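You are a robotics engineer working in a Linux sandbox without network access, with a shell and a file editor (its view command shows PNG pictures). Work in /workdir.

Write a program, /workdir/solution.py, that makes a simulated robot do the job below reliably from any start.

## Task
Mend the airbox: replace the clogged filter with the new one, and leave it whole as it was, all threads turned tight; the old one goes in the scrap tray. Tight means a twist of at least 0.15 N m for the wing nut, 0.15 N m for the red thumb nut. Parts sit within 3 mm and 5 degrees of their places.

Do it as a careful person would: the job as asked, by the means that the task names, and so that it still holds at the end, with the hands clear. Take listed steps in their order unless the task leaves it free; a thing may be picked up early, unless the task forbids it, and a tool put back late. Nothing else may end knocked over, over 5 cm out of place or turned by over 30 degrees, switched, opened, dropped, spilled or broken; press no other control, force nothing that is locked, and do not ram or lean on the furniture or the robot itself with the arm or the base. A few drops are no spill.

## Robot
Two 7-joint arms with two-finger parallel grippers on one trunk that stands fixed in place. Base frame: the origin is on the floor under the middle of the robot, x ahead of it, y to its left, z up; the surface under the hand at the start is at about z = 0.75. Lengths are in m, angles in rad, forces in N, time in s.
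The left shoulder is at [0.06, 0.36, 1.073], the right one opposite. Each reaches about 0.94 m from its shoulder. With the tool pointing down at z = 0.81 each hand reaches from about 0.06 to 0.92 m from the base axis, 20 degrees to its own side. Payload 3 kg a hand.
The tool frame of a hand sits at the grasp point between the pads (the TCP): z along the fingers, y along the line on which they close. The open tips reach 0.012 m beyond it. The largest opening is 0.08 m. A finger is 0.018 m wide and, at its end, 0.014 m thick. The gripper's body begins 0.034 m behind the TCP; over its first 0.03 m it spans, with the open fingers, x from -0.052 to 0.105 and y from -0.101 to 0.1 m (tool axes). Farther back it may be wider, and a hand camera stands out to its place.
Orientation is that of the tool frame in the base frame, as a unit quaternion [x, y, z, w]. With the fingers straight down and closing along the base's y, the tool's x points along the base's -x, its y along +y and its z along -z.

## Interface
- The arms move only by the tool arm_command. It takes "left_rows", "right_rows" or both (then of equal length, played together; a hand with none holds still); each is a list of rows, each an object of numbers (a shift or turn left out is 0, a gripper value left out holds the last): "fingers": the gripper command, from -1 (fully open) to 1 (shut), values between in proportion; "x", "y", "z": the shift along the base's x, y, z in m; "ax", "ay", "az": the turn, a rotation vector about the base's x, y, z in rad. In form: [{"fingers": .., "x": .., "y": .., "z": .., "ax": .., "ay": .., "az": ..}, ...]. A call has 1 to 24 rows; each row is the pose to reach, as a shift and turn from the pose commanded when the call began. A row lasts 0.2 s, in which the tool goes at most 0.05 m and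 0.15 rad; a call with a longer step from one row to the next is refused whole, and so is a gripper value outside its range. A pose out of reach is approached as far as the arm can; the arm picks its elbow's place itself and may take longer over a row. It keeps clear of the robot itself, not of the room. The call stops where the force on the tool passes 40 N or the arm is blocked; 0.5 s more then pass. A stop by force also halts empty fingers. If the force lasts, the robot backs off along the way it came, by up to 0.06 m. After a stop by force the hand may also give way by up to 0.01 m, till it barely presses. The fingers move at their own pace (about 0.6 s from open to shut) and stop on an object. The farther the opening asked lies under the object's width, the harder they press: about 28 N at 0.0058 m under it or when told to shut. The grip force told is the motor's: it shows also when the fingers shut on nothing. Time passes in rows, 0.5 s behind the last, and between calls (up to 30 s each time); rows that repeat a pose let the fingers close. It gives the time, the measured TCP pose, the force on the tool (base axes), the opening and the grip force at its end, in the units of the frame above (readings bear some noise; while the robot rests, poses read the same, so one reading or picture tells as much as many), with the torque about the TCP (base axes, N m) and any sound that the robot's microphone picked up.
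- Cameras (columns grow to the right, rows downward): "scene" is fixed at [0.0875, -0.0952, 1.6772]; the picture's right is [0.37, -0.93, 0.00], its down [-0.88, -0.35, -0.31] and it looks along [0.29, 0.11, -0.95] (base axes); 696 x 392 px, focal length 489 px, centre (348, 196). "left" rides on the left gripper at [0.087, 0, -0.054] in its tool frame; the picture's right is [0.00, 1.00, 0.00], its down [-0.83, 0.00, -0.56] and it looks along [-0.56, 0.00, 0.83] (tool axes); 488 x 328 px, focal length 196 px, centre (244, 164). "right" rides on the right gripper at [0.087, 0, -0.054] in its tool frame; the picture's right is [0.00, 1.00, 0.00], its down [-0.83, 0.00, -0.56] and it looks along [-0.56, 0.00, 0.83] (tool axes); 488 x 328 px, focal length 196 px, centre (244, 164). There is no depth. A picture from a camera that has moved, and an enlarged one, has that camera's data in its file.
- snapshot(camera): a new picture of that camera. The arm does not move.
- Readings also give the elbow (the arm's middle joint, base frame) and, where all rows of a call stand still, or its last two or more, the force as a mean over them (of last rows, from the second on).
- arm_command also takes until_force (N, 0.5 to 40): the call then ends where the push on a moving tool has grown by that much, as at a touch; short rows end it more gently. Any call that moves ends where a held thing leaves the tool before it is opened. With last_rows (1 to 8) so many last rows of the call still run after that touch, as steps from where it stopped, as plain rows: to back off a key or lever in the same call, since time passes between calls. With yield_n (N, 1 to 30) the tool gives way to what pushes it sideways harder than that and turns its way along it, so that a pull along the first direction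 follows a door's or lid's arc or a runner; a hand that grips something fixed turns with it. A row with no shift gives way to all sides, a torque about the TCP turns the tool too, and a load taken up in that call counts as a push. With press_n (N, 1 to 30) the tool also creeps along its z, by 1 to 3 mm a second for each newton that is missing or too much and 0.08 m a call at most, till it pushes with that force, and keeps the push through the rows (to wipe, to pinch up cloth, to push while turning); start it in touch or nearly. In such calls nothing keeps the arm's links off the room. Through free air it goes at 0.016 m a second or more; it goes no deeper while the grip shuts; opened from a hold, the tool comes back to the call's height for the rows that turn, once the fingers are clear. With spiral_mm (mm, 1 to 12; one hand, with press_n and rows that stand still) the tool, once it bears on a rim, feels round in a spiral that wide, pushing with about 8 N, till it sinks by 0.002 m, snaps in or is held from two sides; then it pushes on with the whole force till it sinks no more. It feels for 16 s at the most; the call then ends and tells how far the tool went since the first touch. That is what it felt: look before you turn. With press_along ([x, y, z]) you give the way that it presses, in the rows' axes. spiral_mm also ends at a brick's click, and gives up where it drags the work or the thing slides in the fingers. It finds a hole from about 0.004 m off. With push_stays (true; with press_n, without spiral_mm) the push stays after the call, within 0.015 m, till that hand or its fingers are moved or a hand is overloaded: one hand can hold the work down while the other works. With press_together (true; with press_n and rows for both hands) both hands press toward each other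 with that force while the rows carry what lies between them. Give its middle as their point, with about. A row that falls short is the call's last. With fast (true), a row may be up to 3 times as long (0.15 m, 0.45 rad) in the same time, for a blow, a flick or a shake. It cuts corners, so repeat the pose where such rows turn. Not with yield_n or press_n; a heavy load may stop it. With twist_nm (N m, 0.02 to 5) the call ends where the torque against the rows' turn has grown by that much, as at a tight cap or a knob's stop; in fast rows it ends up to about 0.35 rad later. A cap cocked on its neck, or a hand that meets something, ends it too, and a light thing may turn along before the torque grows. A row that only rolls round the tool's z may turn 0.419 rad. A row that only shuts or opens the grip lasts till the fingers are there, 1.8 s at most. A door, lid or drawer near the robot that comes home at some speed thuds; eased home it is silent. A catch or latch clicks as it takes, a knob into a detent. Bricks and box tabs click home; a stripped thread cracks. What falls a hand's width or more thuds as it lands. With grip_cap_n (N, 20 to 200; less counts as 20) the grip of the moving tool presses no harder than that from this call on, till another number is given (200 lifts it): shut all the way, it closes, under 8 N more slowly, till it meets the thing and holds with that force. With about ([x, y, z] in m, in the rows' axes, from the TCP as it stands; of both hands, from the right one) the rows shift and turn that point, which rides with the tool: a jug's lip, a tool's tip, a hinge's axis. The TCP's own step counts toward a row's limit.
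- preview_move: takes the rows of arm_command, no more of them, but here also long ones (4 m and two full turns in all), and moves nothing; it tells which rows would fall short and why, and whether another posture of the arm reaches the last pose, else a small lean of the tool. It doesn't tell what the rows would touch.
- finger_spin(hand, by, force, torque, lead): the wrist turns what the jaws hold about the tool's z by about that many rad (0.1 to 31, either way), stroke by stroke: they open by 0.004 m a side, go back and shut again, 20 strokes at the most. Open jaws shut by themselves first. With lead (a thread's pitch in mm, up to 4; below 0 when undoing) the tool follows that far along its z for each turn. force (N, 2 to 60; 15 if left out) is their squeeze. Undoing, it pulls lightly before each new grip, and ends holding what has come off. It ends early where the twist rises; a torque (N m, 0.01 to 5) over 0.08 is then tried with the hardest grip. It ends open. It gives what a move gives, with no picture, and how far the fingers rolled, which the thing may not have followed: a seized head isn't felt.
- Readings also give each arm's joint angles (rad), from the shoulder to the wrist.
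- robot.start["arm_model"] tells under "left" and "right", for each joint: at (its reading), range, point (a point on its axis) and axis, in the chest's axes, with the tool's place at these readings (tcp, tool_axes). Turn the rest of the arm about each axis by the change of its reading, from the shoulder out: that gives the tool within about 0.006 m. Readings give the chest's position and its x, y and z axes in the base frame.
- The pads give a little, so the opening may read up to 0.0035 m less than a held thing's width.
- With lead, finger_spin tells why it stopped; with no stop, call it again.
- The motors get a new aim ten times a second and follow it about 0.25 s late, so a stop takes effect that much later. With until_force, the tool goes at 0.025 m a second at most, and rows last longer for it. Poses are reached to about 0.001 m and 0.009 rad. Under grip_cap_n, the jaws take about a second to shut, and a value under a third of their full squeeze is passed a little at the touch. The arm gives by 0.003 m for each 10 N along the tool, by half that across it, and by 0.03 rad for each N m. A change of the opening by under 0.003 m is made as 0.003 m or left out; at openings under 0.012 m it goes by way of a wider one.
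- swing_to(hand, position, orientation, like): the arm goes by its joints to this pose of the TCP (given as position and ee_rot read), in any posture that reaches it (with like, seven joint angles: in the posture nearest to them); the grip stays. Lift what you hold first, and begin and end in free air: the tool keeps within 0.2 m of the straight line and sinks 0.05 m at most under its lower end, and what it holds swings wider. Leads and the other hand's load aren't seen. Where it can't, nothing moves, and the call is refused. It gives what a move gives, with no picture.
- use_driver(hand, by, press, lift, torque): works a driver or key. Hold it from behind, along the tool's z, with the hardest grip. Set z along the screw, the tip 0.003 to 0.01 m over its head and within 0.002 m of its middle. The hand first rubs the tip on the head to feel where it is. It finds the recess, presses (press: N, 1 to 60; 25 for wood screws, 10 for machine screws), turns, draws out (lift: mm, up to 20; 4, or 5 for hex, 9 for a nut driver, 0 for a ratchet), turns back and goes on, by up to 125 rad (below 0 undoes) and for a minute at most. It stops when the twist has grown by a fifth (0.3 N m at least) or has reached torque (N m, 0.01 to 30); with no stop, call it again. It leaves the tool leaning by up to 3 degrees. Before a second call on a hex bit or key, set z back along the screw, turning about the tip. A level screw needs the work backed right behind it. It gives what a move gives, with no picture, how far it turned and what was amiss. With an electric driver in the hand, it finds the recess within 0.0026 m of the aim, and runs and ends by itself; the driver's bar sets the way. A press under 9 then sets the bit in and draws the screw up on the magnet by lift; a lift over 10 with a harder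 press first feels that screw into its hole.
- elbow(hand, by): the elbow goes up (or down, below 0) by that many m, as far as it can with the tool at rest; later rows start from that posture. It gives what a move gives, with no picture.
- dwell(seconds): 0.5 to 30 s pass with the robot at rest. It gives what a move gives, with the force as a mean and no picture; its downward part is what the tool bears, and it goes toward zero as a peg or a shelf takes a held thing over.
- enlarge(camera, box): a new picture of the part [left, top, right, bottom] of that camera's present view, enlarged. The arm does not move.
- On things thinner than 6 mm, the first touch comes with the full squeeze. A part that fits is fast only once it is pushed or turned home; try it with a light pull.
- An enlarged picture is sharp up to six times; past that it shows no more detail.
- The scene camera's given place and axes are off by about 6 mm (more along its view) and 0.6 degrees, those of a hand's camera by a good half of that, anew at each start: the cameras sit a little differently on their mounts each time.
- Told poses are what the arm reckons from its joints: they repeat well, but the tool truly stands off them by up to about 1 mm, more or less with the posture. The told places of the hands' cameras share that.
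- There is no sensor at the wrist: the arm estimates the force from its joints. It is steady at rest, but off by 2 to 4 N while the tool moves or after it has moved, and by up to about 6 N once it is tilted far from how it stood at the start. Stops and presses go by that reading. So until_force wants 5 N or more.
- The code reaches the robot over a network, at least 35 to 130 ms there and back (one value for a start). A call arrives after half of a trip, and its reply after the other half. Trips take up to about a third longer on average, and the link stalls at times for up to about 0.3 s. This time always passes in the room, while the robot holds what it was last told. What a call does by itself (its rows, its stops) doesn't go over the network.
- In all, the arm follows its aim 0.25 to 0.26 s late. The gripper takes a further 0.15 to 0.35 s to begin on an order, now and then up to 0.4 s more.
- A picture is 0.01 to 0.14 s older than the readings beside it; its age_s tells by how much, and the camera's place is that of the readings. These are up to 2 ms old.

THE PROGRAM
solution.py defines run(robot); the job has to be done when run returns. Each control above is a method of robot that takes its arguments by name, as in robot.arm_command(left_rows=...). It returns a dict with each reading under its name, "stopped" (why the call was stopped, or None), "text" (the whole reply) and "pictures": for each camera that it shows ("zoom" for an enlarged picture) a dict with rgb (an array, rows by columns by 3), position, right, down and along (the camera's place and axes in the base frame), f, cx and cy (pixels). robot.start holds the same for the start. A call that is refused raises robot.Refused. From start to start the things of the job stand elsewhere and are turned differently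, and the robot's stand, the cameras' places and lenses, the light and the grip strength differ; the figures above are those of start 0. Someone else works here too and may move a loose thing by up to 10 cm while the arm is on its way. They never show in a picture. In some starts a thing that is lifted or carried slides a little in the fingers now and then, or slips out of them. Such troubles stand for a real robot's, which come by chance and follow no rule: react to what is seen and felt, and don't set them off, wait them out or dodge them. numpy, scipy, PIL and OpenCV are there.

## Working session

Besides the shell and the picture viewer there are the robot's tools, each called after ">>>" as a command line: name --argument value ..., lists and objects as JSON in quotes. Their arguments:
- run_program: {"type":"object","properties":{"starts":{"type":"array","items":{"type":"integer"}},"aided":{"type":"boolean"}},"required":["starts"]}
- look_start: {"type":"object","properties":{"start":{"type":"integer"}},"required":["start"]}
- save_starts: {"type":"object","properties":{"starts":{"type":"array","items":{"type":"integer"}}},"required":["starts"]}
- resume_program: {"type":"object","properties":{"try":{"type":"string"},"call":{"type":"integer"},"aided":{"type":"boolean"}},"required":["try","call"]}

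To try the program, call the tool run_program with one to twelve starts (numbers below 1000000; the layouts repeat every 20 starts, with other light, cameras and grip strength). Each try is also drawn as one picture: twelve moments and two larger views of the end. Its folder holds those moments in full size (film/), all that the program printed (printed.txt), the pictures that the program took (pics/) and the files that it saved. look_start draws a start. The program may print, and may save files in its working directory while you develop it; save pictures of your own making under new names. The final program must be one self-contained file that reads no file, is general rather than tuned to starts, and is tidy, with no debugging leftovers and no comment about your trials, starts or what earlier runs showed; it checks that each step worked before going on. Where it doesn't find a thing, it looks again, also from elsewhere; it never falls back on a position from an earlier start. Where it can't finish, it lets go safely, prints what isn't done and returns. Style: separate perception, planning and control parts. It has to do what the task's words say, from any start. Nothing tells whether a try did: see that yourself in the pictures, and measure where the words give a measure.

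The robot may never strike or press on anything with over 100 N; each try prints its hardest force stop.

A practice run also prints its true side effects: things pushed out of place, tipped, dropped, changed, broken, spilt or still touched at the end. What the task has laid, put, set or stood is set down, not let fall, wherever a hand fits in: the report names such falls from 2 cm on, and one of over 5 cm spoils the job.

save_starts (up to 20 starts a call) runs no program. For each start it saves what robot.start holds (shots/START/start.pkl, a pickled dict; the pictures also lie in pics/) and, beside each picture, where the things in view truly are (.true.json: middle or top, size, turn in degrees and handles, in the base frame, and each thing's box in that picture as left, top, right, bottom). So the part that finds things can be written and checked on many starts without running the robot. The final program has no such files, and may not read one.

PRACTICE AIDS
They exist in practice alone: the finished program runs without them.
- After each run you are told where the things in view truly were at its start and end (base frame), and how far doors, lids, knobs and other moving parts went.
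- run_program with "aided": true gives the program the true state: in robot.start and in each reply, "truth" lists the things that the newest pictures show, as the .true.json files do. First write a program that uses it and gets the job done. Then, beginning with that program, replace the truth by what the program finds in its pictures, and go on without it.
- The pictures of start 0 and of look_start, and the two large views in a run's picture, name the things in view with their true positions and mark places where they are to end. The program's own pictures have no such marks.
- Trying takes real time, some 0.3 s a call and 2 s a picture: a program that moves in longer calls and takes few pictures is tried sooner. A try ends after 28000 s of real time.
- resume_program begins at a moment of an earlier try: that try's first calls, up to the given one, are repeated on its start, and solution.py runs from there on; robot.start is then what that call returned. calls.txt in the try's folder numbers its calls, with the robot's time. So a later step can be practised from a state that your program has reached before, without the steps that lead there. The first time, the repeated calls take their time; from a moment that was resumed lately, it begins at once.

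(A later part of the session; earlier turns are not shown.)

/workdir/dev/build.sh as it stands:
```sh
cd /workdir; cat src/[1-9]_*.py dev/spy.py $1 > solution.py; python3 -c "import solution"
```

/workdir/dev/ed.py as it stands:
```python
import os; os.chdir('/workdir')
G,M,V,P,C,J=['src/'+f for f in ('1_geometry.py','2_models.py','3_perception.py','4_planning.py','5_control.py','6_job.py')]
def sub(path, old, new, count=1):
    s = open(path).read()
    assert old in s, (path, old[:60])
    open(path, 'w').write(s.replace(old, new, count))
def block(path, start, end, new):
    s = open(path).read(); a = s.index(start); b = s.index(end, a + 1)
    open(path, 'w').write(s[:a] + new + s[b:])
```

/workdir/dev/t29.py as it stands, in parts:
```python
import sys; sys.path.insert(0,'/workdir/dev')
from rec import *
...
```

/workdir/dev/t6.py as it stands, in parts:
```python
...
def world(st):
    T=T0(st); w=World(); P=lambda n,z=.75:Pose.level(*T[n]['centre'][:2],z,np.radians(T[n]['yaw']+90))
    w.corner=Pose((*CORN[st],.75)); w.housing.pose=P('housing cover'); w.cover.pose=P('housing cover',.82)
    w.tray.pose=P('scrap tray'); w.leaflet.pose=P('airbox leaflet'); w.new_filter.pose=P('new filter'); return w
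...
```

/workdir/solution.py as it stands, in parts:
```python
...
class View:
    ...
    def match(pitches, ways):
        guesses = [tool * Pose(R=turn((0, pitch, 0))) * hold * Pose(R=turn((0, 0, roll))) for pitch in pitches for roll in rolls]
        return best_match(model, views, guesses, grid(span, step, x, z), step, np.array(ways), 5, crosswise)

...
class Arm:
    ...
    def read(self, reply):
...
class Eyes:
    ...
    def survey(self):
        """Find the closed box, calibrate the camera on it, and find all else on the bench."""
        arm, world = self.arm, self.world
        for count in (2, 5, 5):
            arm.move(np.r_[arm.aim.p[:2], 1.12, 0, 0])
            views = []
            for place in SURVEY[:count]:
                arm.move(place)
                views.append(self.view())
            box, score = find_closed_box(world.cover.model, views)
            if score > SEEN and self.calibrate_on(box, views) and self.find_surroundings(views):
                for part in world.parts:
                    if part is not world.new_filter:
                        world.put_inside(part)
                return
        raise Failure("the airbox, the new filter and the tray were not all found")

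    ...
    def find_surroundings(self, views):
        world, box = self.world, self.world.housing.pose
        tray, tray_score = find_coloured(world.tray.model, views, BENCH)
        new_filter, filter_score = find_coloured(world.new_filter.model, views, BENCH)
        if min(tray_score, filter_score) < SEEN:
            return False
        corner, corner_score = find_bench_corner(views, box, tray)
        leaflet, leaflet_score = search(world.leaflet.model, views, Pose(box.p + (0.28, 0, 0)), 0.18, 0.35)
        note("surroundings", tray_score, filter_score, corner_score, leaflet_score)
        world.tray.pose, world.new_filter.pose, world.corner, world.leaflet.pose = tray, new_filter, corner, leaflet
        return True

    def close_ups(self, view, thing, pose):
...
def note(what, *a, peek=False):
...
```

```bash
cd /workdir && grep -n -B14 -A3 "MOVED 757" runs/025_start41/log.txt | cut -c1-190; echo; grep -n -B12 -A3 "MOVED 259" runs/029_start69/log.txt | cut -c1-190
```

```text
763-  c748 t1194 n2  p[0.4128, 0.0073, 0.8431] y0.36 F[0.7, -1.5, 0.8] Mz-0.02 w0.0358 g0.1 q0.3,0.4  
764-  c749 t1194 n2  p[0.4128, 0.0072, 0.844] y0.28 F[0.2, -1.2, 1.2] Mz-0.14 w0.0358 g0.1 q0.3,0.4  
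765-  c750 t1196 n2  p[0.4129, 0.007, 0.8449] y0.20 F[0.3, -1.1, 0.2] Mz-0.06 w0.0358 g0.0 q0.3,0.3  
766-  c751 t1196 n2  p[0.4126, 0.0073, 0.8453] y0.12 F[-0.7, -0.6, 0.5] Mz0.06 w0.0358 g0.1 q0.3,0.3  
767-  c752 t1198 n2  p[0.4132, 0.0069, 0.8458] y0.04 F[0.4, -0.9, 0.8] Mz0.08 w0.0358 g0.1 q0.3,0.3  
768-  c753 t1198 n2  p[0.4134, 0.0073, 0.8458] y0.53 F[0.4, -2.3, 0.9] Mz0.03 w0.0358 g0.1 q0.3,0.4  
769-  c754 t1199 n1  p[0.413, 0.0074, 0.847] y0.52 F[-0.3, -1.2, 0.3] Mz-0.02 w0.0358 g0.0 q0.3,0.4  
770-  c755 t1203 n12  p[0.413, 0.0073, 0.8415] y-2.51 F[0.3, -2.8, 2.9] Mz0.06 w0.0226 g41.9 q0.5,1.0  
771-  c756 t1204 n2  p[0.4136, 0.008, 0.8415] y-2.64 F[1.0, 0.1, 7.8] Mz0.16 w0.0226 g41.8 q0.5,0.9  
772-STALE c757 right thumb nut [ 0.35 -0.14] -> [0.263, -0.039, 0.833] 154.0 0
773-STALE c757 cover [ 0.39 -0.07] -> [0.339, -0.016, 0.836] -163.0 0
774-STALE c757 new filter [ 0.39 -0.07] -> [0.34, -0.015, 0.783] -113.0 0
775-STALE c757 scrap tray [0.41 0.19] -> [0.566, 0.248, 0.765] -66.0 0
776-STALE c757 housing [ 0.39 -0.07] -> [0.343, -0.029, 0.795] -163.0 0
777:   MOVED 757 air filter housing [0.387, -0.071, 0.795] -121.0 [0.343, -0.029, 0.795] -163.0
778:   MOVED 757 airbox leaflet [0.656, 0.054, 0.883] -86.0 [0.716, 0.041, 0.883] -100.0
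779:   MOVED 757 scrap tray [0.413, 0.193, 0.765] -81.0 [0.566, 0.248, 0.765] -66.0
780-step c757 left thumb nut 7.8600 0.2189 0.1600 7.8000 0.8415 T([0.416, 0.009, 0.833], 152.0, 0) H([0.343, -0.029], -163.0)
781-  c758 t1205 n2  p[0.4134, 0.008, 0.8414] y-2.71 F[-0.6, -2.8, 10.3] Mz0.41 w0.0229 g42.0 q0.5,0.9  
782-step c759 left thumb nut 7.7900 0.4881 0.4100 10.3000 0.8414 T([0.416, 0.009, 0.833], 152.0, 0) H([0.343, -0.029], -163.0)

211-  c247 t671 n1  p[0.5458, -0.0191, 0.8444] y-0.20 F[2.0, -1.2, -0.4] Mz0.08 w0.0742 g0.2 q0.6,-0.1  
212-  c248 t673 n5 {'until_force': 8} p[0.5372, -0.0174, 0.8225] y-0.20 F[0.6, -0.3, -0.1] Mz0.24 w0.0742 g0.2 q0.6,-0.1  
213-  c249 t674 n6 {'until_force': 8} p[0.5286, -0.0153, 0.8022] y-0.20 F[1.3, -2.0, 0.1] Mz0.03 w0.0742 g0.0 q0.6,-0.1  
214-  c250 t676 n1  p[0.5288, -0.0157, 0.8025] y-0.20 F[1.7, -2.2, -0.3] Mz-0.02 w0.054 g34.5 q0.6,-0.1  
215-  c251 t677 n3  p[0.5381, -0.0178, 0.8258] y-0.20 F[0.3, 0.1, -3.5] Mz0.0 w0.054 g34.6 q0.6,-0.1  
216-  c252 t679 n2  p[0.5382, -0.0173, 0.8618] y-0.20 F[-0.6, -1.5, -3.7] Mz0.08 w0.054 g34.6 q0.6,-0.1  
217-  c253 t680 n3  p[0.5331, 0.051, 0.8615] y-0.22 F[0.0, -1.3, -2.1] Mz-0.08 w0.054 g34.7 q0.6,-0.1  
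218-  c254 t681 n3  p[0.5268, 0.1187, 0.8616] y-0.24 F[3.8, -2.8, -3.2] Mz-0.02 w0.054 g35.3 q0.6,-0.1  
219-  c255 t682 n3  p[0.5208, 0.1864, 0.8619] y-0.26 F[1.6, -1.3, -4.0] Mz-0.26 w0.054 g34.8 q0.7,-0.2  
220-  c256 t683 n0 {'hand': 'right', 'by': 0.3} p[0.5207, 0.1865, 0.8619] y-0.26 F[1.4, -1.4, -3.8] Mz-0.24 w0.054 g34.7 q0.7,-0.2  
221-  c257 t684 n2  p[0.5209, 0.1865, 0.8151] y-0.26 F[1.6, -1.3, -2.6] Mz0.01 w0.054 g35.0 q0.8,-0.2  
222-  c258 t685 n0 {'hand': 'right', 'by': 0.3} p[0.5207, 0.1864, 0.815] y-0.26 F[1.5, -0.9, -2.8] Mz-0.01 w0.054 g35.3 q0.8,-0.2  
223:   MOVED 259 airbox leaflet [0.667, -0.066, 0.883] -102.0 [0.683, -0.07, 0.883] -102.0
224-hold c260 cover at[0.5213, 0.1865, 0.7945] yaw-15.1 err[1.24 0.49 0.53] tyaw-15.0 tilt0 0.6515 p[ 1.92  0.21 20.38] r[0.04 6.78 0.27]
225-  c261 t686 n1  p[0.5209, 0.1867, 0.8059] y-0.26 F[2.6, -0.7, -3.2] Mz-0.1 w0.054 g35.2 q0.8,-0.2  
226-  c262 t687 n0 {'hand': 'right', 'by': 0.3} p[0.5208, 0.1865, 0.8057] y-0.26 F[2.5, -0.6, -3.5] Mz-0.1 w0.054 g35.0 q0.8,-0.2  
```

```bash
cd /workdir; ls runs/025_start41; cat runs/025_start41/printed.txt; grep -n -E "STALE|MOVED|HUNT|SLIP|DROP" runs/025_start41/log.txt | cut -c1-160
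```

```text
calls.txt
film
film.png
log.txt
pics
printed.txt
solution.py
states.pkl
views.pkl
The wing nut bears 0.30 N m.
The right thumb nut bears 0.30 N m.
Stopped: the left thumb nut does not screw down. Not done: fit the left thumb nut.
cpu 53
445:SLIPPED c442 right thumb nut [ 0.41 -0.04  0.89] T([0.421, -0.036, 0.833], -95.0, 0) H([0.389, -0.067], -106.0)
448:HUNT c444 right thumb nut
472:SLIPPED c471 right thumb nut [ 0.38 -0.09  0.89] T([0.391, -0.08, 0.861], -107.0, 0) H([0.389, -0.067], -106.0)
475:HUNT c473 right thumb nut
501:HUNT c506 right thumb nut
627:STALE c628 housing [ 0.37 -0.06] -> [0.399, -0.076, 0.795] -115.0 0
772:STALE c757 right thumb nut [ 0.35 -0.14] -> [0.263, -0.039, 0.833] 154.0 0
773:STALE c757 cover [ 0.39 -0.07] -> [0.339, -0.016, 0.836] -163.0 0
774:STALE c757 new filter [ 0.39 -0.07] -> [0.34, -0.015, 0.783] -113.0 0
775:STALE c757 scrap tray [0.41 0.19] -> [0.566, 0.248, 0.765] -66.0 0
776:STALE c757 housing [ 0.39 -0.07] -> [0.343, -0.029, 0.795] -163.0 0
777:   MOVED 757 air filter housing [0.387, -0.071, 0.795] -121.0 [0.343, -0.029, 0.795] -163.0
778:   MOVED 757 airbox leaflet [0.656, 0.054, 0.883] -86.0 [0.716, 0.041, 0.883] -100.0
779:   MOVED 757 scrap tray [0.413, 0.193, 0.765] -81.0 [0.566, 0.248, 0.765] -66.0
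788:STALE c765 new filter [ 0.39 -0.07] -> [0.338, -0.016, 0.783] -113.0 0
795:STALE c771 right thumb nut [ 0.35 -0.14] -> [0.259, -0.028, 0.833] 149.0 0
796:STALE c771 cover [ 0.39 -0.07] -> [0.337, -0.01, 0.836] -167.0 0
797:STALE c771 housing [ 0.39 -0.07] -> [0.34, -0.024, 0.795] -167.0 0
800:STALE c773 right thumb nut [ 0.35 -0.14] -> [0.256, -0.016, 0.833] 145.0 0
801:STALE c773 new filter [ 0.39 -0.07] -> [0.335, -0.004, 0.783] -122.0 0
804:STALE c775 right thumb nut [ 0.35 -0.14] -> [0.414, 0.007, 0.833] 137.0 0
805:STALE c775 cover [ 0.39 -0.07] -> [0.334, 0.001, 0.836] -176.0 0
806:STALE c775 housing [ 0.39 -0.07] -> [0.335, -0.013, 0.795] -176.0 0
809:STALE c777 cover [ 0.39 -0.07] -> [0.334, 0.008, 0.836] 179.0 0
810:STALE c777 new filter [ 0.39 -0.07] -> [0.335, 0.008, 0.783] -131.0 0
811:STALE c777 housing [ 0.39 -0.07] -> [0.334, -0.006, 0.795] 179.0 0
819:STALE c784 clogged filter [0.41 0.19] -> [0.555, 0.239, 0.783] -73.0 0
837:STALE c802 new filter [ 0.39 -0.07] -> [0.334, 0.008, 0.783] -131.0 0
844:STALE c808 housing [ 0.39 -0.07] -> [0.332, -0.001, 0.795] 177.0 0
851:STALE c814 cover [ 0.39 -0.07] -> [0.332, 0.016, 0.836] 174.0 0
852:STALE c814 new filter [ 0.39 -0.07] -> [0.332, 0.016, 0.783] -137.0 0
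855:STALE c816 housing [ 0.39 -0.07] -> [0.331, 0.008, 0.795] 169.0 0
858:STALE c818 cover [ 0.39 -0.07] -> [0.335, 0.027, 0.836] 165.0 0
859:STALE c818 new filter [ 0.39 -0.07] -> [0.335, 0.027, 0.783] -145.0 0
862:STALE c820 housing [ 0.39 -0.07] -> [0.332, 0.019, 0.795] 162.0 0
865:STALE c822 cover [ 0.39 -0.07] -> [0.338, 0.037, 0.836] 157.0 0
866:STALE c822 new filter [ 0.39 -0.07] -> [0.338, 0.038, 0.783] -153.0 0
869:STALE c824 housing [ 0.39 -0.07] -> [0.334, 0.031, 0.795] 153.0 0
```

```bash
cd /workdir && cat > /tmp/e.py <<'EOF'
import sys; sys.path.insert(0,'/workdir/dev')
from ed import *
sub(J, """        world.tray.pose, world.new_filter.pose, world.corner, world.leaflet.pose = tray, new_filter, corner, leaflet
        return True
""", """        if corner_score < 0.12 or leaflet_score < 0.25:
            return False
        world.tray.pose, world.new_filter.pose, world.corner, world.leaflet.pose = tray, new_filter, corner, leaflet
        return True
""")
sub(J, '"the airbox, the new filter and the tray were not all found"', '"the airbox and the things round it were not all found"')
EOF
python3 /tmp/e.py
cat > dev/final.py <<'EOF'
"""Builds the clean solution.py: src without the note(...) lines."""
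import ast, glob, os, re, builtins
os.chdir('/workdir')
DOC = '''"""Replaces the clogged filter of an airbox with the new one.

The right hand undoes the two thumb nuts, takes off the cover, the wing nut and the end plate, sets the clogged
filter into the scrap tray, and builds the box up again round the new filter, tightening each nut by feel.
Perception fits edge models of the parts to the hand camera's pictures; planning chooses grips, free spots and
routes among the things seen; control carries them out. The job checks each step by sight and touch.
"""
'''
text = DOC + ''.join(open(f).read() for f in sorted(glob.glob('src/[1-9]_*.py')))
lines = [l for l in text.split('\n') if not re.match(r'\s*note\(', l)]
text = re.sub(r'\n{4,}', '\n\n\n', '\n'.join(lines)).rstrip('\n') + '\n'
open('solution.py', 'w').write(text)
tree = ast.parse(text)
# unused locals / names
for fn in ast.walk(tree):
    if isinstance(fn, ast.FunctionDef):
        st = {n.id for n in ast.walk(fn) if isinstance(n, ast.Name) and isinstance(n.ctx, ast.Store)} | {a.arg for a in fn.args.args}
        ld = {n.id for n in ast.walk(fn) if isinstance(n, ast.Name) and isinstance(n.ctx, ast.Load)}
        if st - ld - {'_', 'self'}: print('unused in', fn.name, st - ld - {'_', 'self'})
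loads = {n.id for n in ast.walk(tree) if isinstance(n, ast.Name) and isinstance(n.ctx, ast.Load)} | {n.attr for n in ast.walk(tree) if isinstance(n, ast.Attribute) and isinstance(n.ctx, ast.Load)}
defs = {n.name for n in ast.walk(tree) if isinstance(n, (ast.FunctionDef, ast.ClassDef))} | {n.attr for n in ast.walk(tree) if isinstance(n, ast.Attribute) and isinstance(n.ctx, ast.Store)}
defs |= {t.id for n in tree.body if isinstance(n, ast.Assign) for t in ast.walk(n) if isinstance(t, ast.Name) and isinstance(t.ctx, ast.Store)}
defs |= {(a.asname or a.name) for n in tree.body if isinstance(n, (ast.Import, ast.ImportFrom)) for a in n.names}
print('never used:', sorted(d for d in defs - loads if not d.startswith('__')))
known = defs | set(dir(builtins)) | {n.id for n in ast.walk(tree) if isinstance(n, ast.Name) and isinstance(n.ctx, ast.Store)} | {n.arg for n in ast.walk(tree) if isinstance(n, ast.arg)} | {n.name for n in ast.walk(tree) if isinstance(n, ast.ExceptHandler)}
print('undefined:', sorted({n.id for n in ast.walk(tree) if isinstance(n, ast.Name)} - known))
print(len(text.split('\n')), 'lines; longest', max(map(len, text.split('\n'))))
EOF
python3 dev/final.py && python3 -c "import solution" && grep -n -i -E "truth|trial|start [0-9]|debug|open\(|pickle|print\(" solution.py; awk 'length>140' solution.py | wc -l; awk 'length>120' solution.py | wc -l; grep -n -B3 -A1 "^# -----" solution.py | head -80
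```

```text
unused in no_handicap {'pose'}
unused in flanks {'eye'}
never used: []
undefined: []
2194 lines; longest 158
2165:                print(f"The {nut.name} bears {twist:.2f} N m" + ("." if twist >= TIGHT else ", so it may not be tight."))
2185:            print("The airbox is mended.")
2187:            print(f"Stopped: {trouble}. Not done: {'; '.join(words for words, _ in to_do)}.")
6
70
14-from scipy.spatial import cKDTree
15-from scipy.spatial.transform import Rotation
16-
17:# ----------------------------------------------------------------------------
18-# Geometry
19:# ----------------------------------------------------------------------------
20-
--
82-    return float(np.arctan2(hand.R[2, 0], -hand.R[2, 2]))
83-
84-
85:# ----------------------------------------------------------------------------
86-# Part models: solids, and the edges that they show in a picture
87:# ----------------------------------------------------------------------------
88-
--
313-    return Model([], edges, symmetry=2 * np.pi)
314-
315-
316:# ----------------------------------------------------------------------------
317-# Perception
318:# ----------------------------------------------------------------------------
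319-
--
735-        return View(picture, self.error, view.riders, view.blockers[len(view.riders):])
736-
737-
738:# ----------------------------------------------------------------------------
739-# Planning. A place of the hand is (x, y, z, yaw, pitch).
740:# ----------------------------------------------------------------------------
741-
--
1219-        for place in plan_lookouts(world, thing, point, (0.2, 0.25))[:count]:
1220-            yield place, point
1221-
1222:# ----------------------------------------------------------------------------
1223-# Control
1224:# ----------------------------------------------------------------------------
1225-
--
1459-        self.travel_to_any([goal])
1460-
1461-
1462:# ----------------------------------------------------------------------------
1463-# Looking: where the camera goes, and what its pictures tell about the world
1464:# ----------------------------------------------------------------------------
1465-
--
1684-        return pose.p[2] - seat.p[2]
1685-
1686-
1687:# ----------------------------------------------------------------------------
1688-# Handling: taking parts, setting them down and fitting them
1689:# ----------------------------------------------------------------------------
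1690-
--
1958-        self.carry(part, partial(self.park, avoid), lambda: not avoid and part not in world.inside and stands_free(world, part))
1959-
1960-
1961:# ----------------------------------------------------------------------------
1962-# Threads
1963:# ----------------------------------------------------------------------------
1964-
--
2125-        return twist
2126-
2127-
2128:# ----------------------------------------------------------------------------
2129-# The job
2130:# ----------------------------------------------------------------------------
2131-
```

```bash
cd /workdir && printf '\n' >> src/4_planning.py && tail -c 60 src/4_planning.py | cat -A | tail -4; sh dev/build.sh; rm -rf /tmp/src_040; cp -r src /tmp/src_040
```

```text
int, (0.2, 0.25))[:count]:$
            yield place, point$
$
$
```

>>> run_program --starts '[100,101,102,103,104,105,106,107,108,109,110,111]' --aided true

```text
start 100: the program ran to its end; ended at 1198 s after 756 calls; force stops 0; side effects: none; picture: runs/040_start100/film.png
truly, at the start (base frame, m): air filter housing middle [0.377, -0.069, 0.795], turned -103.0 degrees; new filter middle [0.349, -0.277, 0.779], turned -87.0 degrees; housing cover middle [0.364, -0.065, 0.836], turned -103.0 degrees; red thumb nut middle [0.382, 0.012, 0.833], turned -103.0 degrees; red thumb nut middle [0.345, -0.143, 0.833], turned -103.0 degrees; scrap tray top [0.348, 0.138, 0.754], turned -95.0 degrees; airbox leaflet middle [0.647, -0.074, 0.883], turned -96.0 degrees; scrap tray middle [0.348, 0.138, 0.765], turned -95.0 degrees
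truly, at the end (base frame, m): air filter housing middle [0.379, -0.072, 0.795], turned -109.0 degrees; housing cover middle [0.367, -0.067, 0.836], turned -109.0 degrees; red thumb nut middle [0.392, 0.008, 0.833], turned 124.0 degrees; red thumb nut middle [0.34, -0.143, 0.833], turned 97.0 degrees; clogged filter middle [0.349, 0.138, 0.783], turned -90.0 degrees; scrap tray top [0.348, 0.138, 0.754], turned -95.0 degrees
The wing nut bears 0.30 N m.
The right thumb nut bears 0.25 N m.
The left thumb nut bears 0.25 N m.
The airbox is mended.
cpu 56

start 101: the program ran to its end; ended at 1333 s after 844 calls; force stops 0; side effects: none; picture: runs/040_start101/film.png
truly, at the start (base frame, m): air filter housing middle [0.394, -0.065, 0.795], turned -104.0 degrees; new filter middle [0.385, -0.295, 0.779], turned -45.0 degrees; housing cover middle [0.38, -0.062, 0.836], turned -104.0 degrees; red thumb nut middle [0.4, 0.016, 0.833], turned -104.0 degrees; red thumb nut middle [0.361, -0.14, 0.833], turned -104.0 degrees; scrap tray top [0.413, 0.193, 0.754], turned -81.0 degrees; airbox leaflet middle [0.656, 0.054, 0.883], turned -86.0 degrees; scrap tray middle [0.413, 0.193, 0.765], turned -81.0 degrees
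truly, at the end (base frame, m): air filter housing middle [0.39, -0.073, 0.795], turned -107.0 degrees; housing cover middle [0.377, -0.069, 0.836], turned -107.0 degrees; red thumb nut middle [0.4, 0.007, 0.833], turned 94.0 degrees; red thumb nut middle [0.354, -0.146, 0.833], turned -51.0 degrees; clogged filter middle [0.416, 0.191, 0.783], turned -90.0 degrees; scrap tray top [0.413, 0.193, 0.754], turned -81.0 degrees
The wing nut bears 0.29 N m.
The right thumb nut bears 0.28 N m.
The left thumb nut bears 0.26 N m.
The airbox is mended.
cpu 136

start 102: the program ran to its end; ended at 1185 s after 753 calls; force stops 0; side effects: none; picture: runs/040_start102/film.png
truly, at the start (base frame, m): air filter housing middle [0.469, -0.102, 0.795], turned -83.0 degrees; new filter middle [0.507, -0.424, 0.779], turned -100.0 degrees; housing cover middle [0.455, -0.103, 0.836], turned -83.0 degrees; red thumb nut middle [0.445, -0.024, 0.833], turned -83.0 degrees; red thumb nut middle [0.464, -0.183, 0.833], turned -83.0 degrees; scrap tray top [0.423, 0.146, 0.754], turned -64.0 degrees; scrap tray middle [0.423, 0.146, 0.765], turned -64.0 degrees; airbox leaflet middle [0.746, -0.085, 0.883], turned -83.0 degrees
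truly, at the end (base frame, m): air filter housing middle [0.459, -0.101, 0.795], turned -89.0 degrees; housing cover middle [0.446, -0.101, 0.836], turned -89.0 degrees; red thumb nut middle [0.444, -0.021, 0.833], turned 139.0 degrees; red thumb nut middle [0.446, -0.181, 0.833], turned 117.0 degrees; clogged filter middle [0.424, 0.145, 0.783], turned -90.0 degrees; scrap tray top [0.423, 0.146, 0.754], turned -64.0 degrees
The wing nut bears 0.29 N m.
The right thumb nut bears 0.24 N m.
The left thumb nut bears 0.19 N m.
The airbox is mended.
cpu 64

start 103: the program ran to its end; ended at 1135 s after 730 calls; force stops 0; side effects: none; picture: runs/040_start103/film.png
truly, at the start (base frame, m): air filter housing middle [0.369, 0.045, 0.795], turned -92.0 degrees; new filter middle [0.424, -0.173, 0.779], turned 11.0 degrees; housing cover middle [0.355, 0.045, 0.836], turned -92.0 degrees; red thumb nut middle [0.358, 0.125, 0.833], turned -92.0 degrees; red thumb nut middle [0.352, -0.034, 0.833], turned -92.0 degrees; scrap tray top [0.381, 0.297, 0.754], turned -100.0 degrees; airbox leaflet middle [0.6, 0.126, 0.883], turned -83.0 degrees; scrap tray middle [0.381, 0.297, 0.765], turned -100.0 degrees
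truly, at the end (base frame, m): air filter housing middle [0.368, 0.046, 0.795], turned -90.0 degrees; housing cover middle [0.354, 0.046, 0.836], turned -91.0 degrees; red thumb nut middle [0.354, 0.126, 0.833], turned 116.0 degrees; red thumb nut middle [0.353, -0.034, 0.833], turned 131.0 degrees; clogged filter middle [0.38, 0.297, 0.783], turned -90.0 degrees
The wing nut bears 0.29 N m.
The right thumb nut bears 0.34 N m.
The left thumb nut bears 0.33 N m.
The airbox is mended.
cpu 53

start 104: the program ran to its end; ended at 1203 s after 751 calls; force stops 0; side effects: none; picture: runs/040_start104/film.png
truly, at the start (base frame, m): air filter housing middle [0.531, 0.0, 0.795], turned -102.0 degrees; new filter middle [0.561, -0.269, 0.779], turned 127.0 degrees; housing cover middle [0.517, 0.003, 0.836], turned -102.0 degrees; red thumb nut middle [0.534, 0.081, 0.833], turned -102.0 degrees; red thumb nut middle [0.5, -0.075, 0.833], turned -102.0 degrees; scrap tray top [0.535, 0.227, 0.754], turned -123.0 degrees; airbox leaflet middle [0.816, -0.068, 0.883], turned -85.0 degrees; scrap tray middle [0.535, 0.227, 0.765], turned -123.0 degrees
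truly, at the end (base frame, m): air filter housing middle [0.525, -0.003, 0.795], turned -104.0 degrees; housing cover middle [0.512, 0.0, 0.836], turned -104.0 degrees; red thumb nut middle [0.531, 0.078, 0.833], turned 88.0 degrees; red thumb nut middle [0.492, -0.077, 0.833], turned 104.0 degrees; clogged filter middle [0.533, 0.227, 0.783], turned -90.0 degrees; scrap tray top [0.535, 0.227, 0.754], turned -123.0 degrees
The wing nut bears 0.33 N m.
The right thumb nut bears 0.34 N m.
The left thumb nut bears 0.29 N m.
The airbox is mended.
cpu 94

start 105: the program ran to its end; ended at 1275 s after 780 calls; force stops 0; side effects: none; picture: runs/040_start105/film.png
truly, at the start (base frame, m): air filter housing middle [0.486, -0.03, 0.795], turned -93.0 degrees; new filter middle [0.572, -0.237, 0.779], turned -133.0 degrees; housing cover middle [0.472, -0.029, 0.836], turned -93.0 degrees; red thumb nut middle [0.476, 0.05, 0.833], turned -93.0 degrees; red thumb nut middle [0.468, -0.109, 0.833], turned -93.0 degrees; scrap tray top [0.502, 0.164, 0.754], turned -84.0 degrees; airbox leaflet middle [0.701, 0.099, 0.883], turned -93.0 degrees; scrap tray middle [0.502, 0.164, 0.765], turned -84.0 degrees
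truly, at the end (base frame, m): air filter housing middle [0.49, -0.027, 0.795], turned -93.0 degrees; new filter middle [0.476, -0.027, 0.783], turned -121.0 degrees; housing cover middle [0.476, -0.027, 0.836], turned -93.0 degrees; red thumb nut middle [0.481, 0.053, 0.833], turned 175.0 degrees; red thumb nut middle [0.471, -0.106, 0.833], turned -112.0 degrees; clogged filter middle [0.502, 0.165, 0.783], turned -90.0 degrees; scrap tray top [0.502, 0.164, 0.754], turned -84.0 degrees
The wing nut bears 0.27 N m.
The right thumb nut bears 0.28 N m.
The left thumb nut bears 0.27 N m.
The airbox is mended.
cpu 125

start 106: the program ran to its end; ended at 1181 s after 743 calls; force stops 0; side effects: none; picture: runs/040_start106/film.png
truly, at the start (base frame, m): air filter housing middle [0.358, -0.081, 0.795], turned -100.0 degrees; new filter middle [0.355, -0.277, 0.779], turned -106.0 degrees; housing cover middle [0.344, -0.078, 0.836], turned -100.0 degrees; red thumb nut middle [0.359, 0.0, 0.833], turned -100.0 degrees; red thumb nut middle [0.33, -0.157, 0.833], turned -100.0 degrees; scrap tray top [0.391, 0.166, 0.754], turned -86.0 degrees; airbox leaflet middle [0.608, -0.136, 0.883], turned -93.0 degrees; scrap tray middle [0.391, 0.166, 0.765], turned -86.0 degrees
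truly, at the end (base frame, m): air filter housing middle [0.363, -0.08, 0.795], turned -105.0 degrees; housing cover middle [0.35, -0.076, 0.836], turned -105.0 degrees; red thumb nut middle [0.37, 0.001, 0.833], turned 99.0 degrees; red thumb nut middle [0.329, -0.154, 0.833], turned -105.0 degrees; clogged filter middle [0.391, 0.166, 0.783], turned -90.0 degrees; scrap tray top [0.391, 0.166, 0.754], turned -86.0 degrees
The wing nut bears 0.28 N m.
The right thumb nut bears 0.28 N m.
The left thumb nut bears 0.26 N m.
The airbox is mended.
cpu 53

start 107: the program ran to its end; ended at 1064 s after 695 calls; force stops 0; side effects: none; picture: runs/040_start107/film.png
truly, at the start (base frame, m): air filter housing middle [0.445, -0.007, 0.795], turned -70.0 degrees; new filter middle [0.383, -0.252, 0.779], turned 170.0 degrees; housing cover middle [0.431, -0.012, 0.836], turned -70.0 degrees; red thumb nut middle [0.405, 0.064, 0.833], turned -70.0 degrees; red thumb nut middle [0.458, -0.087, 0.833], turned -70.0 degrees; scrap tray top [0.474, 0.258, 0.754], turned -92.0 degrees; airbox leaflet middle [0.689, 0.117, 0.883], turned -92.0 degrees; scrap tray middle [0.474, 0.258, 0.765], turned -92.0 degrees
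truly, at the end (base frame, m): air filter housing middle [0.446, -0.009, 0.795], turned -71.0 degrees; housing cover middle [0.433, -0.013, 0.836], turned -71.0 degrees; red thumb nut middle [0.407, 0.062, 0.833], turned -136.0 degrees; red thumb nut middle [0.458, -0.089, 0.833], turned 138.0 degrees; clogged filter middle [0.472, 0.258, 0.783], turned -90.0 degrees; scrap tray top [0.474, 0.258, 0.754], turned -92.0 degrees
The wing nut bears 0.29 N m.
The right thumb nut bears 0.23 N m.
The left thumb nut bears 0.30 N m.
The airbox is mended.
cpu 56

start 108: the program ran to its end; ended at 1155 s after 737 calls; force stops 0; side effects: none; picture: runs/040_start108/film.png
truly, at the start (base frame, m): air filter housing middle [0.501, -0.119, 0.795], turned -100.0 degrees; new filter middle [0.567, -0.348, 0.779], turned -44.0 degrees; housing cover middle [0.487, -0.117, 0.836], turned -100.0 degrees; red thumb nut middle [0.501, -0.038, 0.833], turned -100.0 degrees; red thumb nut middle [0.474, -0.195, 0.833], turned -100.0 degrees; scrap tray top [0.48, 0.136, 0.754], turned -76.0 degrees; scrap tray middle [0.48, 0.136, 0.765], turned -76.0 degrees; airbox leaflet middle [0.78, -0.191, 0.883], turned -87.0 degrees
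truly, at the end (base frame, m): air filter housing middle [0.507, -0.116, 0.795], turned -97.0 degrees; new filter middle [0.494, -0.115, 0.783], turned -39.0 degrees; housing cover middle [0.494, -0.115, 0.836], turned -97.0 degrees; red thumb nut middle [0.504, -0.035, 0.833], turned 50.0 degrees; red thumb nut middle [0.483, -0.194, 0.833], turned -155.0 degrees; clogged filter middle [0.481, 0.135, 0.783], turned -90.0 degrees; scrap tray top [0.48, 0.136, 0.754], turned -76.0 degrees
The wing nut bears 0.28 N m.
The right thumb nut bears 0.23 N m.
The left thumb nut bears 0.21 N m.
The airbox is mended.
cpu 56

start 109: the program ran to its end; ended at 1092 s after 730 calls; force stops 0; side effects: none; picture: runs/040_start109/film.png
truly, at the start (base frame, m): air filter housing middle [0.394, -0.027, 0.795], turned -104.0 degrees; new filter middle [0.366, -0.311, 0.779], turned 11.0 degrees; housing cover middle [0.38, -0.024, 0.836], turned -104.0 degrees; red thumb nut middle [0.399, 0.054, 0.833], turned -104.0 degrees; red thumb nut middle [0.361, -0.101, 0.833], turned -104.0 degrees; scrap tray top [0.364, 0.261, 0.754], turned -86.0 degrees; airbox leaflet middle [0.667, -0.066, 0.883], turned -102.0 degrees; scrap tray middle [0.364, 0.261, 0.765], turned -86.0 degrees
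truly, at the end (base frame, m): air filter housing middle [0.393, -0.03, 0.795], turned -104.0 degrees; housing cover middle [0.378, -0.028, 0.836], turned -104.0 degrees; red thumb nut middle [0.398, 0.051, 0.833], turned 117.0 degrees; red thumb nut middle [0.36, -0.105, 0.833], turned 105.0 degrees; clogged filter middle [0.365, 0.261, 0.783], turned -90.0 degrees
The wing nut bears 0.29 N m.
The right thumb nut bears 0.28 N m.
The left thumb nut bears 0.27 N m.
The airbox is mended.
cpu 55

start 110: the program ran to its end; ended at 1178 s after 740 calls; force stops 0; side effects: none; picture: runs/040_start110/film.png
truly, at the start (base frame, m): air filter housing middle [0.374, -0.01, 0.795], turned -98.0 degrees; new filter middle [0.393, -0.202, 0.779], turned 155.0 degrees; housing cover middle [0.36, -0.009, 0.836], turned -98.0 degrees; red thumb nut middle [0.371, 0.071, 0.833], turned -98.0 degrees; red thumb nut middle [0.35, -0.088, 0.833], turned -98.0 degrees; scrap tray top [0.43, 0.308, 0.754], turned -99.0 degrees; airbox leaflet middle [0.616, -0.027, 0.883], turned -91.0 degrees; scrap tray middle [0.43, 0.308, 0.765], turned -99.0 degrees
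truly, at the end (base frame, m): air filter housing middle [0.38, -0.015, 0.795], turned -105.0 degrees; housing cover middle [0.367, -0.011, 0.836], turned -106.0 degrees; red thumb nut middle [0.388, 0.066, 0.833], turned 99.0 degrees; red thumb nut middle [0.346, -0.089, 0.833], turned -35.0 degrees; clogged filter middle [0.43, 0.309, 0.783], turned -90.0 degrees; scrap tray top [0.43, 0.308, 0.754], turned -99.0 degrees
The wing nut bears 0.31 N m.
The right thumb nut bears 0.24 N m.
The left thumb nut bears 0.28 N m.
The airbox is mended.
cpu 52

start 111: the program ran to its end; ended at 1204 s after 770 calls; force stops 0; side effects: none; picture: runs/040_start111/film.png
truly, at the start (base frame, m): air filter housing middle [0.482, 0.052, 0.795], turned -90.0 degrees; new filter middle [0.55, -0.203, 0.779], turned -144.0 degrees; housing cover middle [0.468, 0.051, 0.836], turned -90.0 degrees; red thumb nut middle [0.467, 0.131, 0.833], turned -90.0 degrees; red thumb nut middle [0.468, -0.029, 0.833], turned -90.0 degrees; scrap tray top [0.447, 0.28, 0.754], turned -106.0 degrees; scrap tray middle [0.447, 0.28, 0.765], turned -106.0 degrees; airbox leaflet middle [0.775, 0.01, 0.883], turned -102.0 degrees
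truly, at the end (base frame, m): air filter housing middle [0.468, 0.054, 0.795], turned -101.0 degrees; housing cover middle [0.454, 0.057, 0.836], turned -101.0 degrees; red thumb nut middle [0.469, 0.136, 0.833], turned 131.0 degrees; red thumb nut middle [0.439, -0.021, 0.833], turned 148.0 degrees; clogged filter middle [0.446, 0.28, 0.783], turned -90.0 degrees; scrap tray top [0.447, 0.28, 0.754], turned -106.0 degrees
The wing nut bears 0.28 N m.
The right thumb nut bears 0.27 N m.
The left thumb nut bears 0.26 N m.
The airbox is mended.
cpu 93
```

```bash
cd /workdir && python3 dev/sum.py 040 2>&1 | cut -c1-220 | head -70; python3 dev/t33.py 040 2>&1 | cut -c1-200 | head -40; cat dev/t33.py
```

```text
start100 wn=0.30 rt=0.25 miss:ltc631 felt=-0.6 lt=0.25 | step 12
start101 SLIP:cc169 H:cc171 cl2 exc182(0.58 e1 t14/14) exc213(0.55 e1 t0/0) wn=0.29 H:rtc545 cl1 exc560(0.72 e1 t7/0) H:rtc570 cl1 exc597(0.72 e1 t8/0) rt=0.28 miss:ltc750 felt=-1.0 lt=0.26 | step 12
start102 S STALE:nfc306 low:nfc307=0.26 H:nfc307 cl1 exc318(0.89 e1 t1/0) wn=0.29 B rt=0.24 B STALE:rtc737 MOVED:af737 lt=0.19 | step 12
start103 wn=0.29 rt=0.34 S lt=0.33 | step 12
start104 wn=0.33 STALE:cc470 low:cc470=0.17 H:cc470 STALE:cc473 cl2 exc480(0.61 e0 t0/0) miss:rtc548 felt=-1.0 rt=0.34 lt=0.29 | step 12
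start105 STALE:cc248 miss:nfc314 felt=0.5 wn=0.27 low:cc466=0.17 H:cc466 cl2 exc477(0.56 e1 t0/0) exc519(0.64 e1 t0/0) rt=0.28 lt=0.27 | step 12
start106 wn=0.28 rt=0.28 lt=0.26 | step 12
start107 wn=0.29 B rt=0.23 lt=0.30 | step 12
start108 wn=0.28 B rt=0.23 B lt=0.21 | step 12
start109 wn=0.29 rt=0.28 lt=0.27 | step 12
start110 pullc50=3.70 wn=0.31 B STALE:hc592 MOVED:af592 rt=0.24 miss:ltc628 felt=0.4 lt=0.28 | step 12
start111 pullc50=3.60 SLIP:epc251 H:epc253 cl3 exc265(0.23 e81 t11/20) exc275(0.31 e51 t33/20) exc282(0.87 e1 t20/20) exc282(0.87 e1 t20/20) exc321(0.82 e0 t0/0) wn=0.28 rt=0.27 STALE:rtc743 lt=0.26 | step 12
29 seat31 felt0.23 box  1 n7 040_start107 | 29 seat38 felt0.30 box  0 n4 040_start107 | 30 seat33 felt0.21 box  0 n7 040_start108
30 seat29 felt0.23 box  1 n7 040_start108 | 31 seat34 felt0.28 box  1 n6 040_start109 | 31 seat32 felt0.27 box  0 n4 040_start109
32 seat28 felt0.26 box  0 n4 040_start106 | 32 seat34 felt0.28 box  3 n4 040_start106 | 34 seat31 felt0.25 box  0 n7 040_start100
34 seat31 felt0.25 box  5 n7 040_start100 | 35 seat41 felt0.29 box  2 n5 040_start104 | 35 seat42 felt0.34 box  0 n4 040_start104
36 seat21 felt0.19 box  8 n7 040_start102 | 36 seat26 felt0.24 box  2 n7 040_start102 | 36 seat30 felt0.28 box  0 n4 040_start110
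36 seat38 felt0.24 box  8 n7 040_start110 | 37 seat33 felt0.26 box 12 n7 040_start111 | 37 seat37 felt0.26 box  1 n4 040_start101
37 seat39 felt0.27 box  1 n5 040_start111 | 37 seat30 felt0.27 box  0 n7 040_start105 | 37 seat31 felt0.28 box  1 n4 040_start101
37 seat35 felt0.28 box  1 n5 040_start105 | 39 seat36 felt0.33 box  0 n4 040_start103 | 39 seat41 felt0.34 box  0 n4 040_start103
import glob,re,sys,pickle,numpy as np
R=[]
for d in [d for a in sys.argv[1:] for d in sorted(glob.glob(f'runs/{a}_start*'))]:
    L=open(d+'/log.txt').read().splitlines(); ser=[]; g=None; yaw=None
    for l in L:
        if l.startswith('  c'):
            m=re.search(r' y([-\d.]+) F.* g([\d.]+) q',l); yaw,g=float(m[1]),float(m[2])
        if l.startswith('step'):
            m=re.match(r'step c(\d+) (.*?) (-?\d+\.\d+) (-?\d+\.\d+) (-?\d+\.\d+) (-?\d+\.\d+) (\d+\.\d+)(.*)',l)
            t=re.search(r'T\(\[(.*?)\], ([-\d.]+), \d+\) H\(\[(.*?)\], ([-\d.]+)',m[8])
            ser.append((float(m[3]),float(m[4]),(float(t[2])-float(t[4])) if t else np.nan,float(t[4]) if t else np.nan,g,yaw))
        elif l.startswith('done'):
            if 'thumb' in l and ser:
                S=np.array(ser); t=re.search(r'T\(\[(.*?)\], ([-\d.]+), \d+\) H\(\[(.*?)\], ([-\d.]+)',l)
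                if t and np.isfinite(S[:,2]).any():
                    end=float(t[2])-float(t[4]); A=(S[:,2]-end+180)%360-180
                    for k in range(len(S)-2,-1,-1):
                        if np.isnan(A[k]) and S[k+1,0]<90: A[k]=A[k+1]+np.degrees(S[k,0]-S[k+1,0])
                    ok=np.isfinite(A)&(A<110); best=None
                    for seat in np.arange(5,50):
                        r=S[ok,1]-0.0088*np.maximum(seat-A[ok],0); e=np.sum((r-r.mean()*0.7)**2)
                        if best is None or e<best[0]: best=(e,seat)
                    b=S[np.isfinite(S[:,3]),3]
                    R.append((np.median(S[:,4]),best[1],float(l.split()[5]),b[0]-float(t[4]),(S[:,0]>90).sum(),d[5:]))
            ser=[]
R.sort()
for r in R: print('%.0f seat%2d felt%.2f box%3.0f n%d %s'%r[:6],end=' | ' if R.index(r)%3<2 else '\n')
```

```bash
cd /workdir && for d in runs/*_start*; do if [ -f $d/log.txt ] && ! grep -q "class Drop\|DROP" $d/solution.py 2>/dev/null; then grep -H "^SLIPPED" $d/log.txt | cut -c6-150; fi; done; cat dev/drop.py | head -30; for n in 014 015 016 017 018 019 020 021 022 023 024 025 026 028 029 030 035 040; do echo -n "$n:$(ls -d runs/${n}_start* 2>/dev/null | wc -l)$(grep -lq "DROP" runs/${n}_start*/solution.py 2>/dev/null && echo D) "; done
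```

```text
014_start4/log.txt:SLIPPED c126 cover T([0.517, 0.004, 0.836], -101.0, 0) H([0.531, 0.001], -101.0)
015_start4/log.txt:SLIPPED c376 cover [ 0.51 -0.41  0.88] T([0.51, -0.407, 0.766], -30.0, 0) H([0.53, 0.002], -89.0)
017_start18/log.txt:SLIPPED c135 cover [ 0.45 -0.    0.87] T([0.448, -0.004, 0.836], -93.0, 0) H([0.463, -0.005], -93.0)
023_start23/log.txt:SLIPPED c84 right thumb nut [ 0.44 -0.26  0.81] T([0.436, -0.231, 0.761], -19.0, 83) H([0.368, 0.045], -92.0)
023_start31/log.txt:SLIPPED c300 end plate [ 0.46 -0.15  0.88] T([0.487, -0.207, 0.761], -112.0, 5) H([0.483, 0.052], -87.0)
023_start33/log.txt:SLIPPED c566 left thumb nut [ 0.66 -0.33  0.87] T([0.665, -0.331, 0.759], -74.0, 0) H([0.512, -0.165], -97.0)
023_start36/log.txt:SLIPPED c452 right thumb nut [ 0.48 -0.12  0.88] T([0.46, -0.179, 0.759], -5.0, 0) H([0.49, -0.044], -87.0)
028_start52/log.txt:SLIPPED c163 cover [ 0.58 -0.2   0.88] T([0.594, -0.164, 0.805], -111.0, 26) H([0.501, -0.082], -124.0)
028_start56/log.txt:SLIPPED c169 left thumb nut [0.35 0.12 0.87] T([0.409, 0.113, 0.761], 15.0, 62) H([0.49, -0.046], -92.0)
030_start81/log.txt:SLIPPED c81 right thumb nut [0.52 0.15 0.8 ] T([0.52, 0.149, 0.759], -58.0, 0) H([0.394, -0.065], -104.0)
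030_start82/log.txt:SLIPPED c787 left thumb nut [ 0.43 -0.1   1.03] T([0.382, -0.133, 0.833], -115.0, 0) H([0.408, -0.056], -98.0)
030_start82/log.txt:SLIPPED c825 left thumb nut [ 0.49 -0.1   1.03] T([0.453, -0.158, 0.838], 84.0, 0) H([0.461, -0.077], 74.0)
040_start101/log.txt:SLIPPED c169 cover [ 0.55 -0.25  0.88] T([0.528, -0.227, 0.794], -22.0, 14) H([0.395, -0.068], -104.0)
040_start111/log.txt:SLIPPED c251 end plate [ 0.46 -0.04  0.88] T([0.459, 0.008, 0.832], -90.0, 20) H([0.482, 0.054], -87.0)

# ---- dev only: open the fingers now and then while carrying
DROP = dict(p=0.27, most=4, n=0, armed=False, rng=None)
_take = World.take
def _take2(self, part, hold):
    if DROP['rng'] is None: DROP['rng'] = np.random.default_rng(int(abs(self.housing.pose.p[0]) * 1e6))
    DROP['armed'] = DROP['n'] < DROP['most'] and DROP['rng'].random() < DROP['p'] * (0.4 if JOB.handler.in_doubt else 1); _take(self, part, hold)
World.take = _take2
_move = Arm.move
def _move2(self, goal, step=0.035, **o):
    w = JOB.world; goal = np.array(goal, float)
    if w.held and DROP['armed'] and step == 0.03 and np.linalg.norm((goal - self.place)[:2]) > 0.08:
        for _ in range(20):
            at = self.place + DROP['rng'].uniform(0.1, 1) * (goal - self.place); loc = np.abs(w.housing.pose.local(at[:3]))
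            if not (w.held is w.wing_nut and loc[0] < .085 and loc[1] < .12): break
        else: return _move(self, goal, step, **o)
        DROP['armed'] = False; DROP['n'] += 1; _move(self, at, step); part = w.held
        SPY.log('INJECT', part.name, at.round(3).tolist())
        d = (goal - at)[:3]; d = d / (np.linalg.norm(d) + 1e-9) * min(0.012, np.linalg.norm(d)); f = finger_command(0.011 if part.spread else self.opening + 0.004)
        self.command([dict(x=d[0] * k / 2, y=d[1] * k / 2, fingers=f) for k in (1, 2, 3)], self.aim.moved(1.5 * d * (1, 1, 0)), self.aim_yaw)
        self.grip(part.width + 0.009 if part.spread else 0.0); return False
    return _move(self, goal, step, **o)
Arm.move = _move2
014:12 015:12 016:3 017:10 018:1 019:1 020:1 021:1 022:1 023:12 024:1 025:12D 026:1 028:12 029:12D 030:12 035:12 040:12 
```

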